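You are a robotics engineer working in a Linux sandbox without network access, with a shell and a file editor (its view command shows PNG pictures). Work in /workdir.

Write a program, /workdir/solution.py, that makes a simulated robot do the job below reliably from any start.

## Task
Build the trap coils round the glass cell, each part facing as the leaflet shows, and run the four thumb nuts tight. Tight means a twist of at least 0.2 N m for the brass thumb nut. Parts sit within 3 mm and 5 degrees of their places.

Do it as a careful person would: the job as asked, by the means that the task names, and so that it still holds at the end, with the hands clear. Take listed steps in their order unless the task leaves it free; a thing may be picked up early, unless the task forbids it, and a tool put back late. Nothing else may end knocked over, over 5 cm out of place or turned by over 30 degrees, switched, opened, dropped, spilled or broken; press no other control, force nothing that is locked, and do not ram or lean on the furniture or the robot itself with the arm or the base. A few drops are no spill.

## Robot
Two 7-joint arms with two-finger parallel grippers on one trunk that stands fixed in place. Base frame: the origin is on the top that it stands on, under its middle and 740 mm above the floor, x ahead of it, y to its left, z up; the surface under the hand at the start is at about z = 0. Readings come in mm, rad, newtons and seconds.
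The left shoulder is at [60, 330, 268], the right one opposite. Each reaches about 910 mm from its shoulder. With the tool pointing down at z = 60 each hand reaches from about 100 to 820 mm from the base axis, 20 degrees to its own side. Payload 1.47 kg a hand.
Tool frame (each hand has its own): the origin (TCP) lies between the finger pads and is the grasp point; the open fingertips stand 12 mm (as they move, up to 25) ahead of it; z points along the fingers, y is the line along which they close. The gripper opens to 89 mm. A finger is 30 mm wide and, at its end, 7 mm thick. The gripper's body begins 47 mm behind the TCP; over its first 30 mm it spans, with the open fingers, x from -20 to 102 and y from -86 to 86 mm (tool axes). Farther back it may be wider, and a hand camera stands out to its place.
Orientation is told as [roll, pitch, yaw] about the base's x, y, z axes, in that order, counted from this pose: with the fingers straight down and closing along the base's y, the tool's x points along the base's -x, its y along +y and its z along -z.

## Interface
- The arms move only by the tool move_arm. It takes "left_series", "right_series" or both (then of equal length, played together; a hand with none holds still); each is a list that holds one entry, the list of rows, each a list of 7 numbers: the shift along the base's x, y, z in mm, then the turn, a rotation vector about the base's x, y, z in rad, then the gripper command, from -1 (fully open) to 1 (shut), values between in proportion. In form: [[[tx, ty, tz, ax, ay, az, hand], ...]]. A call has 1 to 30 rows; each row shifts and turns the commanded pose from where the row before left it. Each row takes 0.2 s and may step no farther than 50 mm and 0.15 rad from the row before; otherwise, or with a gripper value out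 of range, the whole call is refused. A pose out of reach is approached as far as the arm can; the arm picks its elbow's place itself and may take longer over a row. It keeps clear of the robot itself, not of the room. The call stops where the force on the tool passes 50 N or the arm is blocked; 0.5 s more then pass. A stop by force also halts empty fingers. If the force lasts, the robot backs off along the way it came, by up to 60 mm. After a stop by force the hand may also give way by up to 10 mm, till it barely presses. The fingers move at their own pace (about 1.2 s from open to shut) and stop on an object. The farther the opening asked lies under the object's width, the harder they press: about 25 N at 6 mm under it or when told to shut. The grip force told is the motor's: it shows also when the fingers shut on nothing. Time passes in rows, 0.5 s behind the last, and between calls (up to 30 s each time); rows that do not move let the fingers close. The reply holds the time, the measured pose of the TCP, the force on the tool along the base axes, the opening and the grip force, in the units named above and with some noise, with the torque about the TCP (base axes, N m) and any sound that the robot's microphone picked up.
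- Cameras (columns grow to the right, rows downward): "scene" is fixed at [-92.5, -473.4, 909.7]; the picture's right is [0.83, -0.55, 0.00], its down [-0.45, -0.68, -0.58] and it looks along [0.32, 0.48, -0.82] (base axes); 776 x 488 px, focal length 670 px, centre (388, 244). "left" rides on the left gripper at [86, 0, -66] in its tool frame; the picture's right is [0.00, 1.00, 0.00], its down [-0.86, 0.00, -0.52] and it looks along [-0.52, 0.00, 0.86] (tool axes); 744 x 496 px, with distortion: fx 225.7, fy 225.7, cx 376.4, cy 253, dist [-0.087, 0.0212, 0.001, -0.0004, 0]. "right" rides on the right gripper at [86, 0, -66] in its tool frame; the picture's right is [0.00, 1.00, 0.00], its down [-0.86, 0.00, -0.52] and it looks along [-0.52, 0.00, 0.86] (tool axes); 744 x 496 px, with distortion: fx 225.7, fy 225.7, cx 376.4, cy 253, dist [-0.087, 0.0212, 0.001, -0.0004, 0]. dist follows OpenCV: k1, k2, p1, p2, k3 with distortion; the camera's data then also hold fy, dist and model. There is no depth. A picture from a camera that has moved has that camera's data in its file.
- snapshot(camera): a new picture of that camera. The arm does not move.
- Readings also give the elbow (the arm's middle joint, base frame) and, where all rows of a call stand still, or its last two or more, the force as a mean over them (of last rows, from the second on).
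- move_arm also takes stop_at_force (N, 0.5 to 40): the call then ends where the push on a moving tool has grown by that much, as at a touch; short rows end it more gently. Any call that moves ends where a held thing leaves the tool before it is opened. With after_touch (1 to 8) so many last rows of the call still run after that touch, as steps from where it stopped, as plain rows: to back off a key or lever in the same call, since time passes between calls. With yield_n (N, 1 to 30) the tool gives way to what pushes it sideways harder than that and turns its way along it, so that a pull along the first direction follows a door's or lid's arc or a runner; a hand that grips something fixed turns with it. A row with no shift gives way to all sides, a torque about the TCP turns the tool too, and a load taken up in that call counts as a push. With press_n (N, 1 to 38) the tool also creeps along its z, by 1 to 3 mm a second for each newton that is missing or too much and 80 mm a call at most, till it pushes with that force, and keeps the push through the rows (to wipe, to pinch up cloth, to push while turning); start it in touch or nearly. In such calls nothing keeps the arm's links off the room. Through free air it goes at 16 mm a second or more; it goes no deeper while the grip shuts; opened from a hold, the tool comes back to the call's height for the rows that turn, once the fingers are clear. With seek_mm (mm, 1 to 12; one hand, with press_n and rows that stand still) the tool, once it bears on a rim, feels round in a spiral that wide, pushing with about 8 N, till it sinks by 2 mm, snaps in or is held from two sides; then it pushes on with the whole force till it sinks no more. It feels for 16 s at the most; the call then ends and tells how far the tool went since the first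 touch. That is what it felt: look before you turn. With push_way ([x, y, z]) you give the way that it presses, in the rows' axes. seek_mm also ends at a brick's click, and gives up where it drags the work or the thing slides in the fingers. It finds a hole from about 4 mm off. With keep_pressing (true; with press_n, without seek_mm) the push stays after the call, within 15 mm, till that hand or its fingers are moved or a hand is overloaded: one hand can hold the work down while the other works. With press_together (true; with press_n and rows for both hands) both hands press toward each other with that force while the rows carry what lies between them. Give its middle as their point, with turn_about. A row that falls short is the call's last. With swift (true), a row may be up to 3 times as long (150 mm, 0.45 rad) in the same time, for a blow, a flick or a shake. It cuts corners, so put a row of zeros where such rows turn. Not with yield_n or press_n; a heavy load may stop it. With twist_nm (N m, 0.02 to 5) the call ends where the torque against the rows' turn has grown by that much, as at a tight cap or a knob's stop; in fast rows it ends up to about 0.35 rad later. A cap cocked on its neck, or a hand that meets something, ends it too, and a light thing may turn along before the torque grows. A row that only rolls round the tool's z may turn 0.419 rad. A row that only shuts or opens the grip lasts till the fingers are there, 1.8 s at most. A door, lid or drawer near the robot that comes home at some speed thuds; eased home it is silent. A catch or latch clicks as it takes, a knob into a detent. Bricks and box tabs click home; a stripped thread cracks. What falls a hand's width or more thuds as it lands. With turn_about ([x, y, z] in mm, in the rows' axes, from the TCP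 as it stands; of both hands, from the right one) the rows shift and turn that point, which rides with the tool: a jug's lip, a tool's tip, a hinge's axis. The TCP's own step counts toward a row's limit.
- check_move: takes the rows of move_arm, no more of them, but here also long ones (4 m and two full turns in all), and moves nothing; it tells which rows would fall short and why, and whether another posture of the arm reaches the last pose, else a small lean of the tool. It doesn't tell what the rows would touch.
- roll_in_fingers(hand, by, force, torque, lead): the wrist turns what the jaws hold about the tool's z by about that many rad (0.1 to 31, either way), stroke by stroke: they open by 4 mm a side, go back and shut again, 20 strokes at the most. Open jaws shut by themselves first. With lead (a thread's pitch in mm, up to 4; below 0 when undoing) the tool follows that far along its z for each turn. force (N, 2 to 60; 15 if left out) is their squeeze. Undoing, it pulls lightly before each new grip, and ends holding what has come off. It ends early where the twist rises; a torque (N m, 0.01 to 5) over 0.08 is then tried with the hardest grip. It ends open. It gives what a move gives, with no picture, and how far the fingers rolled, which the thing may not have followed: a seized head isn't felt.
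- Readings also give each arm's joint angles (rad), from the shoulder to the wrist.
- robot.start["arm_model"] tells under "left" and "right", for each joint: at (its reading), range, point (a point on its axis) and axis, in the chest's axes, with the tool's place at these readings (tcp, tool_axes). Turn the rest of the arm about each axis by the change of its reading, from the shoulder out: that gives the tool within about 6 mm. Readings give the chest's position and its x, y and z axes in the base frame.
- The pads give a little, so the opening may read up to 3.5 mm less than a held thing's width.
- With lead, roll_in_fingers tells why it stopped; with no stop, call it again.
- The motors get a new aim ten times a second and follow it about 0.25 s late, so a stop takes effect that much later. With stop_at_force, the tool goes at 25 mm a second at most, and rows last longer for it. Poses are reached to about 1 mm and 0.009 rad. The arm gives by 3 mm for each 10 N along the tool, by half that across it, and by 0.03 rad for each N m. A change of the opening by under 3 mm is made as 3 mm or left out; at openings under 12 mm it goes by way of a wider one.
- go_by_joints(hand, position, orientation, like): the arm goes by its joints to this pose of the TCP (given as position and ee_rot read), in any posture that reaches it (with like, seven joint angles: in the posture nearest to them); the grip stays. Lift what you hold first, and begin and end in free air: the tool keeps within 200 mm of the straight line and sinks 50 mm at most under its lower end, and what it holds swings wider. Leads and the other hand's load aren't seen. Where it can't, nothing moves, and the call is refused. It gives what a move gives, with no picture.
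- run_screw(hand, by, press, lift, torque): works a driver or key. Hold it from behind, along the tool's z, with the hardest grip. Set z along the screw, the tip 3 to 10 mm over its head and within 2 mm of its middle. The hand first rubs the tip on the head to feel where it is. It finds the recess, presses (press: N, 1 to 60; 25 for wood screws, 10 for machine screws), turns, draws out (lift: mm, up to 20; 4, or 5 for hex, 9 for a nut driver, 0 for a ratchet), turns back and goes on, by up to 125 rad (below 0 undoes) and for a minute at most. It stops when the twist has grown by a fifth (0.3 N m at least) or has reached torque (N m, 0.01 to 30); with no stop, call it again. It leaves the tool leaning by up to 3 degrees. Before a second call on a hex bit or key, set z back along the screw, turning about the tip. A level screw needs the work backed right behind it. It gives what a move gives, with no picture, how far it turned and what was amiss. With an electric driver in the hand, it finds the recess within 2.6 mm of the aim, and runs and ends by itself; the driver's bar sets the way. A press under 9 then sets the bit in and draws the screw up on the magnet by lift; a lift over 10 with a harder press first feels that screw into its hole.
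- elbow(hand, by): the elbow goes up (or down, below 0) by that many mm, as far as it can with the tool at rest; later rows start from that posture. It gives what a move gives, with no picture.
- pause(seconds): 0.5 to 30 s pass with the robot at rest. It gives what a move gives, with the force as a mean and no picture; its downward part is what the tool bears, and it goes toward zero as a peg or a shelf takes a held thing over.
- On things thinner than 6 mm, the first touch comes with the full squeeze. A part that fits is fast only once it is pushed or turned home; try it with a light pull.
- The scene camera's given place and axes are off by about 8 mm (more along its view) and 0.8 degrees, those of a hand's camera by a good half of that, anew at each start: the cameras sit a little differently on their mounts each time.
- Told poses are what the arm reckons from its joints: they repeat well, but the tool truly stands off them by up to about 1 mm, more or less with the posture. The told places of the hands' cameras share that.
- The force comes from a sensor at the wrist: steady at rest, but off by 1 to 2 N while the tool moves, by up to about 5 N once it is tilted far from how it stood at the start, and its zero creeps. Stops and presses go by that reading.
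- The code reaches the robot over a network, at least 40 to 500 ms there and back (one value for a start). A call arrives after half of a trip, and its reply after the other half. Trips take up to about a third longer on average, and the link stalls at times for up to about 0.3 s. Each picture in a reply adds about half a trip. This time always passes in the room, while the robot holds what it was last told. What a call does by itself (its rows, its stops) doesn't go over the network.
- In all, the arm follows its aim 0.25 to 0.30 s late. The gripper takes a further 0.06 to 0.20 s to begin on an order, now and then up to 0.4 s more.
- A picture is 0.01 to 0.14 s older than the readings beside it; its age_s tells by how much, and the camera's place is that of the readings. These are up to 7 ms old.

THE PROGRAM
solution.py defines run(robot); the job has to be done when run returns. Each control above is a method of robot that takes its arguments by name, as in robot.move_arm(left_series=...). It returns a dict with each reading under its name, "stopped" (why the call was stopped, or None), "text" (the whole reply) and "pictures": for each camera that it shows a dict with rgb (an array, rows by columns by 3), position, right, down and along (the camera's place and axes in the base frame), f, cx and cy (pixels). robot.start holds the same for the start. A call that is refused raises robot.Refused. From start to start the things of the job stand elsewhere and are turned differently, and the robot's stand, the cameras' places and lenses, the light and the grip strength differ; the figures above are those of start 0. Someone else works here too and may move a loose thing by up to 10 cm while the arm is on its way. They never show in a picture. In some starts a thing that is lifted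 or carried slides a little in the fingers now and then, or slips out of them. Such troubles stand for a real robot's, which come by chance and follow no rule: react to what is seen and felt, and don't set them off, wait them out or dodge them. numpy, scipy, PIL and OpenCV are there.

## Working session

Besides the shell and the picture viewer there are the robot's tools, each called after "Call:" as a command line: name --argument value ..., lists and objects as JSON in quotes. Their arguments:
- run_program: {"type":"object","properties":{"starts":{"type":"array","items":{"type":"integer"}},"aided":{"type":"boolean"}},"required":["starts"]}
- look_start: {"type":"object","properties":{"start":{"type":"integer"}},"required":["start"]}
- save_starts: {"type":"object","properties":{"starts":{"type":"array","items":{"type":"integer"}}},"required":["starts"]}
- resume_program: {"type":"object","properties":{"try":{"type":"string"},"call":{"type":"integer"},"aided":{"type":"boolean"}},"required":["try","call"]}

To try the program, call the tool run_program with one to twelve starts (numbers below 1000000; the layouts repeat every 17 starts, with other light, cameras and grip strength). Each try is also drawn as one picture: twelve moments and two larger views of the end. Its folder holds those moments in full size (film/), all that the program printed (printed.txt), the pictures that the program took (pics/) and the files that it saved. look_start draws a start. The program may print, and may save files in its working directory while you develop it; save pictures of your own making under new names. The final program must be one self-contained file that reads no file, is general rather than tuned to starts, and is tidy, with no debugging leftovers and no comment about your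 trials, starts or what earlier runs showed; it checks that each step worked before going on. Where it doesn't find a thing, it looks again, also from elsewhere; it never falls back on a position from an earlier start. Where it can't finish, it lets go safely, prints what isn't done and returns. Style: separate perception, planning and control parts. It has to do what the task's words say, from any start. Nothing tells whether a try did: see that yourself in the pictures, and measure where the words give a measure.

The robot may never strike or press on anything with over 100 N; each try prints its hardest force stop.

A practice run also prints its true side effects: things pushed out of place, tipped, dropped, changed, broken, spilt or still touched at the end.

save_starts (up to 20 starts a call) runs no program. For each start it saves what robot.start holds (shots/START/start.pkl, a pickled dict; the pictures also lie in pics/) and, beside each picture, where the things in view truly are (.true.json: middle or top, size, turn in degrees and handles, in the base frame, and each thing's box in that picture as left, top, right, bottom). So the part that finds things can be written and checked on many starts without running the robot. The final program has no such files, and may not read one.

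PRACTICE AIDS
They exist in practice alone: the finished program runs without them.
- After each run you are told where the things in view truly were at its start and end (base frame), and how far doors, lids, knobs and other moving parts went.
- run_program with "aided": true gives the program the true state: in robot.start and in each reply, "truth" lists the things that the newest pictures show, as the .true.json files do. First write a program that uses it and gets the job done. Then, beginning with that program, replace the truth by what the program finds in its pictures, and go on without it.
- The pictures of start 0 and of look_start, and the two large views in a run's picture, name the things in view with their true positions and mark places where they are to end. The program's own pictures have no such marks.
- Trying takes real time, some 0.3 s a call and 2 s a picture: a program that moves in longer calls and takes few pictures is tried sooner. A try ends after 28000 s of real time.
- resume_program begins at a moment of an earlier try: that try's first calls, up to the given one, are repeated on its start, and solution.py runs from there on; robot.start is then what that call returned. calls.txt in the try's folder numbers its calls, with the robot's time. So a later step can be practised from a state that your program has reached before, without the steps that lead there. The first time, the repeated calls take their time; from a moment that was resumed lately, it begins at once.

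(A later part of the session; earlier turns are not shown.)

```bash
cd /workdir && ls -la . dev && cat dev/p1.py
```

```text
.:
total 44
drwxr-xr-x  7 agent agent 4096 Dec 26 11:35 .
drwxr-xr-x 22 root  root  4096 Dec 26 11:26 ..
drwxr-xr-x  2 agent agent 4096 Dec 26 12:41 dev
drwxr-xr-x  2 agent agent 4096 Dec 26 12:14 pics
drwxr-xr-x 28 agent agent 4096 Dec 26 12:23 runs
drwxr-xr-x 19 agent agent 4096 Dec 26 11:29 shots
-rw-r--r--  1 agent agent 4774 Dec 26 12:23 solution.py
drwxr-xr-x  3 agent agent 4096 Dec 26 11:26 start0

dev:
total 124
drwxr-xr-x 2 agent agent  4096 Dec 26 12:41 .
drwxr-xr-x 7 agent agent  4096 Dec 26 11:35 ..
-rw-r--r-- 1 agent agent   270 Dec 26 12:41 all1.sh
-rw-r--r-- 1 agent agent  3389 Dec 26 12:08 base.py
-rw-r--r-- 1 agent agent  2443 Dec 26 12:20 c1.py
-rw-r--r-- 1 agent agent  1204 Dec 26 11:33 cam.py
-rw-r--r-- 1 agent agent   221 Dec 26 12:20 data.py
-rw-r--r-- 1 agent agent  1823 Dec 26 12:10 e1.py
-rw-r--r-- 1 agent agent  1385 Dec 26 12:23 e2.py
-rw-r--r-- 1 agent agent  3059 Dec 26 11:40 fit0.py
-rw-r--r-- 1 agent agent  2129 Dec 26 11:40 m1.py
-rw-r--r-- 1 agent agent  3056 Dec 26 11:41 m2.py
-rw-r--r-- 1 agent agent   908 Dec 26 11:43 m3.py
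-rw-r--r-- 1 agent agent 11888 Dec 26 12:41 p1.py
-rw-r--r-- 1 agent agent 12911 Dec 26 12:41 p2.py
-rw-r--r-- 1 agent agent 16141 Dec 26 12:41 p3.py
-rw-r--r-- 1 agent agent  3202 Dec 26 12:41 t1.py
-rw-r--r-- 1 agent agent  1420 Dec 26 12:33 t2.py
-rw-r--r-- 1 agent agent   498 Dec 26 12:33 t3.py
-rw-r--r-- 1 agent agent   957 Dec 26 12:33 t4.py
-rw-r--r-- 1 agent agent  2174 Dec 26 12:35 t5.py
-rw-r--r-- 1 agent agent   646 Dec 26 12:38 t6.py
-rw-r--r-- 1 agent agent   275 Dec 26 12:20 v1.py
"""Builds the trap coils round the glass cell and runs the four thumb nuts tight.

The file has four parts: the shapes of the things and of the hand, perception (finding and
measuring things in the hand cameras' pictures), planning (grasps, clearance and routes) and
control (moving the arms and doing the job step by step). Lengths are mm, angles rad.
"""
import math
from collections import namedtuple

import cv2
import numpy as np
from scipy.spatial.transform import Rotation

# =============================================================================================
# Shapes
# =============================================================================================

UP = np.array([0.0, 0.0, 1.0])
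TURN = 2 * math.pi


def spin(vector):
    return Rotation.from_rotvec(vector).as_matrix()


def spin_of(matrix):
    return Rotation.from_matrix(matrix).as_rotvec()


def about_z(angle):
    return spin([0.0, 0.0, angle])


def unit(vectors):
    return vectors / (np.linalg.norm(vectors, axis=-1, keepdims=True) + 1e-12)


def wrap(angle):
    return (angle + math.pi) % TURN - math.pi


def flat_distance(a, b):
    return math.hypot(a[0] - b[0], a[1] - b[1])


class Pose:
    """A rigid placement: the axes R (as columns) and the origin t."""

    def __init__(self, t=(0.0, 0.0, 0.0), R=None):
        self.t = np.array(t, float)
        self.R = np.eye(3) if R is None else np.array(R, float)

    def __matmul__(self, other):
        return Pose(self.apply(other.t), self.R @ other.R)

    def inverse(self):
        return Pose(-self.t @ self.R, self.R.T)

    def apply(self, points):
        return np.asarray(points, float) @ self.R.T + self.t

    def local(self, points):
        return (np.asarray(points, float) - self.t) @ self.R

    def shifted(self, by):
        return Pose(self.t + by, self.R)

    def turned(self, vector, pivot):
        turn = spin(vector)
        return Pose(pivot + turn @ (self.t - pivot), turn @ self.R)

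    @property
    def axis(self):
        return self.R[:, 2]

    @property
    def yaw(self):
        return math.atan2(self.R[1, 0], self.R[0, 0])

    @property
    def tilt(self):
        return math.acos(np.clip(self.R[2, 2], -1.0, 1.0))


def spaced(low, high, step):
    return np.linspace(low, high, max(2, math.ceil((high - low) / step) + 1))


def slab_span(start, ways, half):
    """Where along each ray it enters and leaves the slab from -half to half."""
    ways = np.where(np.abs(ways) < 1e-9, 1e-9, ways)
    first, second = (-half - start) / ways, (half - start) / ways
    return np.minimum(first, second), np.maximum(first, second)


class Box:
    """A block between two corners. Only exact shapes are used for measuring."""

    def __init__(self, low, high, colour=None, exact=True, frame=Pose()):
        low, high = np.array(low, float), np.array(high, float)
        self.pose, self.half = frame @ Pose((low + high) / 2), (high - low) / 2
        self.colour, self.exact = colour, exact
        self.size = float(np.linalg.norm(self.half))

    def outline(self, eye, step):
        """Points on the outline as seen from eye, its direction there, and a way outward."""
        found = [np.zeros((0, 9))]
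        for axis in range(3):
            a, b = (axis + 1) % 3, (axis + 2) % 3
            count = int(np.clip(2 * self.half[axis] / step, 2, 40))
            for side_a, side_b in ((1, 1), (1, -1), (-1, 1), (-1, -1)):
                if (eye[a] * side_a > self.half[a]) != (eye[b] * side_b > self.half[b]):
                    edge = np.zeros((count, 9))
                    edge[:, axis] = ((np.arange(count) + 0.5) * 2 / count - 1) * self.half[axis]
                    edge[:, a], edge[:, b] = side_a * self.half[a], side_b * self.half[b]
                    edge[:, 3 + axis], edge[:, 6 + a], edge[:, 6 + b] = 1, side_a, side_b
                    found.append(edge)
        return np.hsplit(np.vstack(found), 3)

    def entry(self, eye, ways):
        """The multiple of each way at which its ray from eye meets the shape, or infinity."""
        enter, leave = slab_span(eye, ways, self.half)
        enter, leave = enter.max(axis=1), leave.min(axis=1)
        return np.where((enter < leave) & (leave > 0), enter, np.inf)

    def surface(self, step):
        grid = np.stack(np.meshgrid(*[spaced(-h, h, step) for h in self.half]), -1).reshape(-1, 3)
        return grid[(np.abs(grid) > self.half - 1e-6).any(axis=1)]

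    def distance(self, points):
        beyond = np.abs(points) - self.half
        return np.linalg.norm(np.maximum(beyond, 0), axis=1) + np.minimum(beyond.max(axis=1), 0)


class Tube:
    """An upright cylinder, with or without a bore. It answers the same questions as Box."""

    def __init__(self, x, y, radius, low, high, colour=None, bore=0.0, exact=True):
        self.pose, self.half = Pose((x, y, (low + high) / 2)), (high - low) / 2
        self.radius, self.bore, self.colour, self.exact = radius, bore, colour, exact
        self.size = math.hypot(radius, self.half)

    def outline(self, eye, step):
        found = [np.zeros((0, 9))]
        for radius, outward in ((self.radius, 1), (self.bore, -1))[:2 if self.bore else 1]:
            angles = np.linspace(0, TURN, int(np.clip(TURN * radius / step, 10, 100)), False)
            radial = np.stack([np.cos(angles), np.sin(angles), 0 * angles], 1)
            along = np.cross(UP, radial)
            wall_seen = (radial @ eye - radius) * outward > 0
            for end in (1, -1):
                rim = np.hstack([radius * radial + end * self.half * UP, along,
                                 outward * radial + end * UP])
                found.append(rim[wall_seen != (eye[2] * end > self.half)])
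        away = math.hypot(eye[0], eye[1])
        if self.radius < min(away, 3 * self.half):
            count = int(np.clip(2 * self.half / step, 2, 30))
            heights = ((np.arange(count) + 0.5) * 2 / count - 1) * self.half
            for side in (1, -1):
                angle = math.atan2(eye[1], eye[0]) + side * math.acos(self.radius / away)
                radial = np.array([math.cos(angle), math.sin(angle), 0.0])
                wall = np.tile([*self.radius * radial, *UP, *radial], (count, 1))
                wall[:, 2] = heights
                found.append(wall)
        return np.hsplit(np.vstack(found), 3)

    def entry(self, eye, ways):
        enter, leave = slab_span(eye[2], ways[:, 2], self.half)
        rate = ways[:, 0] ** 2 + ways[:, 1] ** 2 + 1e-12
        nearest = -(ways[:, :2] @ eye[:2]) / rate
        miss = eye[:2] @ eye[:2] - nearest ** 2 * rate
        within = np.sqrt(np.maximum(self.radius ** 2 - miss, 0) / rate)
        enter, leave = np.maximum(enter, nearest - within), np.minimum(leave, nearest + within)
        hit = (enter < leave) & (leave > 0)
        if self.bore:
            hollow = np.sqrt(np.maximum(self.bore ** 2 - miss, 0) / rate)
            in_bore = np.abs(enter - nearest) < hollow
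            enter = np.where(in_bore, nearest + hollow, enter)
            hit &= enter < leave
        return np.where(hit, enter, np.inf)

    def surface(self, step):
        found = []
        for radius in spaced(self.bore, self.radius, step):
            angles = np.linspace(0, TURN, max(8, math.ceil(TURN * radius / step)), False)
            wall = radius in (self.bore, self.radius)
            for z in spaced(-self.half, self.half, step if wall else np.inf):
                found.append(np.stack([radius * np.cos(angles), radius * np.sin(angles),
                                       z + 0 * angles], 1))
        return np.vstack(found)


class Kind:
    """What a thing is made of. Its frame lies in its underside when it stands upright."""

    def __init__(self, name, shapes, height, grain=3.0):
        self.name, self.shapes, self.height = name, shapes, height
        self.points = np.vstack([s.pose.apply(s.surface(grain)) for s in shapes])
        self.middle = height / 2 * UP
        self.size = float(np.linalg.norm(self.points - self.middle, axis=1).max())


class Thing:
    def __init__(self, kind, pose):
        self.kind, self.pose = kind, pose

    @property
    def middle(self):
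        return self.pose.apply(self.kind.middle)

    @property
    def points(self):
        return self.pose.apply(self.kind.points)


RODS = [(40.0, -40.0), (-40.0, 40.0), (-40.0, -40.0), (40.0, 40.0)]
ROD_TOP = 113.4
BASE_TOP = 21.0
BOARD_TOP = 8.0


def ring_shapes(colour, radius, height, ears):
    shapes = [Tube(0, 0, radius, 0, height, colour, bore=18.0)]
    for x, y in RODS:
        shapes.append(Tube(x, y, 9.25, *ears, colour, bore=4.15))
        shapes.append(Tube(0.8 * x, 0.8 * y, 8.5, *ears, colour, exact=False))
    return shapes


def coil_kind(colour, ears):
    connector = Box((43, -11, 3), (58, 11, 16), "white", exact=False)
    return Kind(f"{colour} coil", ring_shapes(colour, 44.0, 19.0, ears) + [connector], 19.0)


BARBS = [Box((-62, y - 3, 1.5), (-42, y + 3, 6.5), "barb", exact=False) for y in (-12, 12)]
PLATE = Kind("copper plate", ring_shapes("copper", 43.6, 8.0, (0, 8)) + BARBS, 8.0)
RED_COIL = coil_kind("red", (0, 4.5))
BLUE_COIL = coil_kind("blue", (14.2, 18.8))
RINGS = (PLATE, RED_COIL, BLUE_COIL)
CELL = Kind("glass cell", [Tube(0, 5.5, 10.6, 34.6, 43.8, "green"),
                           Box((-14.5, -23.2, 0), (14.5, 23.2, 29.4), "steel"),
                           Box((-10.9, -94.3, 4.2), (10.9, -27.3, 25.9), "glass")], 44.0)
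SPACER = Kind("spacer", [Tube(0, 0, 7.85, 0.2, 57.8, "black")], 58.0, 2.0)
NUT = Kind("thumb nut", [Tube(0, 0, 12.9, 5.4, 14.7, "brass"), Tube(0, 0, 7.6, 0.2, 5.4, "brass"),
                         Tube(0, 0, 3.0, 14.7, 14.9, "hole"), Tube(0, 0, 3.0, 0, 0.2, "hole")],
           15.0, 2.0)
STAND = Kind("stand", [Tube(x, y, 2.9, BASE_TOP, ROD_TOP, "rod") for x, y in RODS]
             + [Box((-18.8, 47, BASE_TOP), (18.8, 101.5, 54), "black"),
                Box((-71.5, -65.5, 0), (71.5, 107.5, BASE_TOP), exact=False)], ROD_TOP, 4.0)
BOARD = Kind("peg board", [Box((-52, -105, BOARD_TOP - 0.5), (52, 105, BOARD_TOP), "white")]
             + [Tube(25, y, 2.0, BOARD_TOP, 24, "peg", exact=False) for y in (-78, -26, 26, 78)],
             24.0, 4.0)
LEAFLET = Kind("leaflet", [
    Box((-1, -210, 0), (0, 210, 297), "paper", frame=Pose(R=spin([0, 0.47, 0]))),
    Box((0, -210, 0), (1, 210, 270), exact=False, frame=Pose((193, 0, 0), spin([0, -0.22, 0])))],
    265.0, 4.0)
ROBOT_BODY = Kind("robot", [Tube(0, 0, 50, 0, 500, exact=False)]
                  + [Tube(60, y, radius, 0, top, exact=False)
                     for y in (330, -330) for radius, top in ((46, 330), (63, 10))], 500.0, 4.0)

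DOWNWARD = np.diag([-1.0, 1.0, -1.0])
FULL_OPENING = 88.8


def fingertip(opening):
    """How far the fingertips stand ahead of the TCP at this opening."""
    return math.sqrt(55.0 ** 2 - (opening / 2 - 8.9) ** 2) - 30.04


def finger_boxes(opening):
    """The two fingers with their linkage, in the tool frame."""
    tip, inner = fingertip(opening), opening / 2
    knuckle = np.interp(opening, (27, 53, 89), (62, 73, 86))
    boxes = []
    for side in (1, -1):
        for wide, near, far, back, front in ((15, inner, inner + 7, tip - 11, tip),
                                             (15, inner, inner + 12.5, tip - 45, tip - 11),
                                             (15, inner, inner + 30, tip - 65, tip - 40),
                                             (18, inner, knuckle, -85, tip - 55)):
            near, far = sorted((side * near, side * far))
            boxes.append(Box((-wide, near, back), (wide, far, front)))
    return boxes


PALM_BOXES = [Box((-24, -53, -85), (24, 53, -47)), Box((-38, -53, -160), (38, 53, -80))]
CAMERA_BOXES = [Box((70, -16, -88), (104, 16, -53)), Box((20, -20, -160), (104, 20, -85))]
WRIST_BOXES = [Box((-50, -50, -210), (50, 50, -160)), Box((-120, -120, -300), (120, 120, -205))]
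```

```bash
cd /workdir && cat dev/p2.py
```

```text
# =============================================================================================
# Perception: pictures, outlines and fits
# =============================================================================================

def ramp(values, zero, one):
    return np.clip((values - zero) / (one - zero), 0.0, 1.0)


# How much a tone looks like each surface. A tone is log(red / green), log(green / blue) and
# log brightness, all taken against the grey of the table in the same picture.
LIKENESS = {
    "red": lambda u, v, b: ramp(u - np.abs(v), 0.15, 0.5),
    "blue": lambda u, v, b: ramp(np.minimum(-u, -v), 0.12, 0.3),
    "green": lambda u, v, b: ramp(np.minimum(-u, v), 0.05, 0.25),
    "copper": lambda u, v, b: ramp(np.minimum(2 * u, v), 0.08, 0.26) * ramp(u - v, 0.5, 0.25),
    "brass": lambda u, v, b: ramp(v - 0.8 * np.abs(u), 0.06, 0.24) * ramp(u, -0.25, -0.1),
    "rod": lambda u, v, b: ramp(u + v, 0.05, 0.4),
    "barb": lambda u, v, b: ramp(u + v - 0.5 * np.minimum(b, 0), 0.0, 0.6),
    "glass": lambda u, v, b: ramp(-u, 0.02, 0.12) * ramp(np.abs(v), 0.35, 0.2),
    "black": lambda u, v, b: ramp(b, 0.2, -1.2) * ramp(np.hypot(u, v), 0.45, 0.2),
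    "hole": lambda u, v, b: ramp(b, 0.6, -1.8),
    "peg": lambda u, v, b: ramp(b, 0.7, -0.3),
    "white": lambda u, v, b: ramp(b, -0.1, 0.4) * ramp(np.hypot(u, v), 0.3, 0.18),
    "paper": lambda u, v, b: ramp(b, -0.5, 0.5),
    "grey": lambda u, v, b: ramp(np.hypot(u, v), 0.22, 0.12),
}

Edges = namedtuple("Edges", "points slopes misses strength contrast colours")


class Camera:
    """A hand camera. Its correction is the pose that it truly has within the told one."""

    def __init__(self):
        self.correction = Pose()


class View:
    """One picture of a hand camera, taken with the tool at this pose and opening."""

    def __init__(self, picture, camera, tool, opening):
        axes = np.stack([picture[key] for key in ("right", "down", "along")], 1)
        self.told = Pose(picture["position"], Rotation.from_matrix(axes).as_matrix())
        self.camera = camera
        self.focal = np.array([picture["f"], picture.get("fy", picture["f"])], float)
        self.centre = np.array([picture["cx"], picture["cy"]], float)
        self.distortion = [float(k) for k in picture.get("dist", [0.0] * 5)]
        self.image = cv2.GaussianBlur(np.asarray(picture["rgb"], np.float32), (0, 0), 0.6)
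        self.free = self._free_of_hand(tool, opening)
        self.grey = self._table_grey()

    @property
    def pose(self):
        return self.told @ self.camera.correction

    def _pixels(self, points):
        depth = np.maximum(points[..., 2], 1e-3)
        x, y = np.clip(points[..., 0] / depth, -3, 3), np.clip(points[..., 1] / depth, -3, 3)
        k1, k2, p1, p2, k3 = self.distortion
        r2 = x * x + y * y
        scale = 1 + r2 * (k1 + r2 * (k2 + r2 * k3))
        u = x * scale + 2 * p1 * x * y + p2 * (r2 + 2 * x * x)
        v = y * scale + p1 * (r2 + 2 * y * y) + 2 * p2 * x * y
        return np.stack([u, v], -1) * self.focal + self.centre

    def project(self, points):
        return self._pixels(self.pose.local(points))

    def _free_of_hand(self, tool, opening):
        free = np.zeros(self.image.shape[:2], np.uint8)
        free[4:-4, 4:-4] = 1
        for box in finger_boxes(opening) + PALM_BOXES[:1]:
            pixels = self.project((tool @ box.pose).apply(box.surface(15.0)))
            cv2.fillConvexPoly(free, cv2.convexHull(pixels.astype(np.int32)), 0)
        return cv2.erode(free, np.ones((5, 5), np.uint8))

    def _table_grey(self):
        x, y = np.meshgrid(np.arange(100, 500, 10.0), np.arange(-520, 520, 10.0))
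        pixels = self.project(np.stack([x, y, 0 * x], -1))
        colours = self.sample(pixels)[self.shows(pixels)]
        return np.median(colours if len(colours) > 100 else self.image[self.free > 0], axis=0)

    def shows(self, pixels):
        column = np.clip(pixels[..., 0], 0, self.free.shape[1] - 1).astype(int)
        row = np.clip(pixels[..., 1], 0, self.free.shape[0] - 1).astype(int)
        return self.free[row, column] > 0

    def sample(self, pixels, mode=cv2.INTER_LINEAR):
        return cv2.remap(self.image, pixels.astype(np.float32), None, mode,
                         borderMode=cv2.BORDER_REPLICATE)

    def tones(self, colours):
        logs = np.log((np.maximum(colours, 0) + 8) / (self.grey + 8))
        red, green, blue = logs[..., 0], logs[..., 1], logs[..., 2]
        return red - green, green - blue, (red + green + blue) / 3


def hidden_by(things, eye, points):
    """Which of the points lie behind one of the things."""
    hidden = np.zeros(len(points), bool)
    target = points.mean(axis=0)
    spread, way = np.linalg.norm(points - target, axis=1).max(), target - eye
    for thing in things:
        share = np.clip((thing.middle - eye) @ way / (way @ way), 0, 1)
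        if np.linalg.norm(eye + share * way - thing.middle) < thing.kind.size + spread:
            for shape in thing.kind.shapes:
                pose = thing.pose @ shape.pose
                hidden |= shape.entry(pose.local(eye), (points - eye) @ pose.R) < 0.995
    return hidden


def outline(thing, view, others, cues):
    """The visible outline of a thing: points, the outward normal there, and the colours.

    It is that of the exact shapes, or with cues that of the shapes that are only cues.
    """
    shapes = thing.kind.shapes
    eye = thing.pose.local(view.pose.t)
    step = 2.5 * np.linalg.norm(eye - thing.kind.middle) / view.focal[0]
    points, normals, colours = [], [], []
    for shape in shapes:
        if shape.colour and shape.exact != cues:
            spots, along, outward = shape.outline(shape.pose.local(eye), step)
            across = unit(np.cross(spots - shape.pose.local(eye), along))
            across *= np.sign(np.sum(across * outward, axis=1, keepdims=True))
            points.append(shape.pose.apply(spots))
            normals.append(across @ shape.pose.R.T)
            colours += [shape.colour] * len(spots)
    points, normals, colours = np.vstack(points), np.vstack(normals), np.array(colours)
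    keep = view.shows(view.project(thing.pose.apply(points)))
    ways = points + 0.3 * normals - eye
    for shape in shapes:
        entry = shape.entry(shape.pose.local(eye), ways @ shape.pose.R)
        keep &= np.where(colours == shape.colour, np.isinf(entry), entry > 0.995)
    points, normals = thing.pose.apply(points[keep]), normals[keep] @ thing.pose.R.T
    others = [other for other in others if other is not thing]
    seen = ~hidden_by(others, view.pose.t, points) if len(points) else np.zeros(0, bool)
    return points[seen], normals[seen], colours[keep][seen]


def trace(thing, view, others, reach, cues=False):
    """Looks for the picture's edge within about reach pixels of each point of the outline.

    misses tell how far outward it lies, slopes how the outline moves with the point (pixels
    per mm), and contrast how much more the inside looks like the thing than the outside.
    """
    points, normals, colours = outline(thing, view, others, cues)
    if not len(points):
        return Edges(points, points, *[np.zeros(0)] * 3, colours)
    pixels = view.project(points)
    jacobian = np.stack([view.project(points + 0.1 * axis) - pixels for axis in np.eye(3)], 2) * 10
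    along = np.einsum("nij,nj->ni", jacobian, np.cross(points - view.pose.t, normals))
    across = unit(along[:, ::-1] * [1, -1])
    across *= np.sign(np.einsum("ni,nij,nj->n", across, jacobian, normals))[:, None]
    slopes = np.einsum("ni,nij->nj", across, jacobian)

    stride = 0.25 if reach < 2 else 0.5
    near, far = round(0.5 / stride), round(1.5 / stride)
    offsets = stride * np.arange(-round(2.5 * reach / stride) - far,
                                 round(2.5 * reach / stride) + far + 1)
    profiles = view.sample(pixels[:, None] + offsets[:, None] * across[:, None], cv2.INTER_CUBIC)
    likeness = np.zeros(profiles.shape[:2])
    for colour in set(colours) & set(LIKENESS):
        likeness[colours == colour] = LIKENESS[colour](*view.tones(profiles[colours == colour]))
    contrast = likeness[:, :-2 * far] - likeness[:, 2 * far:]
    profiles, offsets = profiles[:, far - near:near - far], offsets[far:-far]
    steepness = np.linalg.norm(profiles[:, 2 * near:] - profiles[:, :-2 * near], axis=2)
    before, middle, after = steepness[:, :-2], steepness[:, 1:-1], steepness[:, 2:]
    merit = middle * ((middle >= before) & (middle > after))
    merit *= np.maximum(contrast[:, 1:-1] + 0.15, 0.03) * np.exp(-0.5 * (offsets[1:-1] / reach) ** 2)
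    best = np.arange(len(points)), merit.argmax(axis=1)
    bend = np.minimum(before[best] - 2 * middle[best] + after[best], -1e-6)
    misses = offsets[1:-1][best[1]] + stride * np.clip((before - after)[best] / bend / 2, -1, 1)
    strength = ramp(middle[best], 3, 10) * (merit[best] > 0)
    return Edges(points, slopes, misses, strength, contrast[:, len(offsets) // 2], colours)


def robust_step(rows, misses, weights, spread, so_far, reach):
    """The step that best explains the misses, where all steps together stay within spread."""
    rows = rows * spread
    prior = np.divide(so_far, spread, out=np.zeros(len(spread)), where=spread > 0)
    step = np.zeros(len(spread))
    for scale in (1.5, 0.8, 0.5, 0.4):
        trust = weights / (1 + ((misses - rows @ step) / (scale * reach)) ** 2)
        step = np.linalg.solve(rows.T @ (rows * trust[:, None]) + np.eye(len(spread)),
                               rows.T @ (trust * misses) - prior)
    return step * spread


def motion_rows(edges, pivot, axes):
    """How the outline moves with a shift along these axes and a turn about them at pivot."""
    return np.hstack([edges.slopes @ axes, np.cross(edges.points - pivot, edges.slopes) @ axes])


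# How far a fit may move a thing: shifts along x, y and z, then turns about them.
ON_LEVEL = (20, 20, 0, 0, 0, 0.3)
ANY_LEVEL = (20, 20, 8, 0, 0, 0.3)
ANY_WAY = (20, 20, 8, 0.3, 0.3, 0.3)


def fit(thing, views, others, spread, reaches=(4, 2.5, 1.5, 1, 1), axes=np.eye(3)):
    """Moves the thing until its outline lies on the edges in the pictures."""
    spread, so_far = np.array(spread, float), np.zeros(6)
    for reach in reaches:
        traces = [trace(thing, view, others, reach) for view in views]
        rows = np.vstack([motion_rows(edges, thing.middle, axes) for edges in traces])
        step = robust_step(rows, np.concatenate([edges.misses for edges in traces]),
                           np.concatenate([edges.strength for edges in traces]),
                           spread, so_far, reach)
        thing.pose = thing.pose.turned(axes @ step[3:], thing.middle).shifted(axes @ step[:3])
        so_far += step


def match(thing, views, others):
    """The share of the thing's visible outline that the pictures bear out, and its length."""
    marks = []
    for view in views:
        edges = trace(thing, view, others, 1.5)
        coloured = np.where(edges.colours == "steel", 1.0, 0.4 + ramp(edges.contrast, 0, 0.35) * 0.6)
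        marks.append(edges.strength * coloured * np.exp(-0.5 * (edges.misses / 0.7) ** 2))
    marks = np.concatenate(marks)
    return float(marks.sum()) / (len(marks) + 5), len(marks)


def nearest_views(point, views, count):
    """The views that show this point from nearest."""
    showing = [view for view in views if view.shows(view.project(point))]
    return sorted(showing, key=lambda view: np.linalg.norm(view.pose.t - point))[:count]


def calibrate(camera, views, things, others, reaches):
    """Finds how the camera sits on its mount, along with the places of the things."""
    spread = np.array([5, 5, 5, 0.012, 0.012, 0.012] + [*ON_LEVEL] * len(things), float)
    so_far = np.zeros(len(spread))
    so_far[:6] = [*camera.correction.t, *spin_of(camera.correction.R)]
    for reach in reaches:
        rows, traces = [], []
        for index, thing in enumerate(things, 1):
            for view in nearest_views(thing.middle, views, len(views)):
                edges = trace(thing, view, others, reach)
                block = np.zeros((len(edges.points), len(spread)))
                block[:, :6] = -motion_rows(edges, view.pose.t, view.pose.R)
                block[:, 6 * index:6 * index + 6] = motion_rows(edges, thing.middle, np.eye(3))
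                rows.append(block)
                traces.append(edges)
        if not traces:
            return
        step = robust_step(np.vstack(rows), np.concatenate([edges.misses for edges in traces]),
                           np.concatenate([edges.strength for edges in traces]),
                           spread, so_far, reach)
        so_far += step
        camera.correction = camera.correction @ Pose(step[:3], spin(step[3:6]))
        for thing, move in zip(things, step[6:].reshape(-1, 6)):
            thing.pose = thing.pose.turned(move[3:], thing.middle).shifted(move[:3])
```

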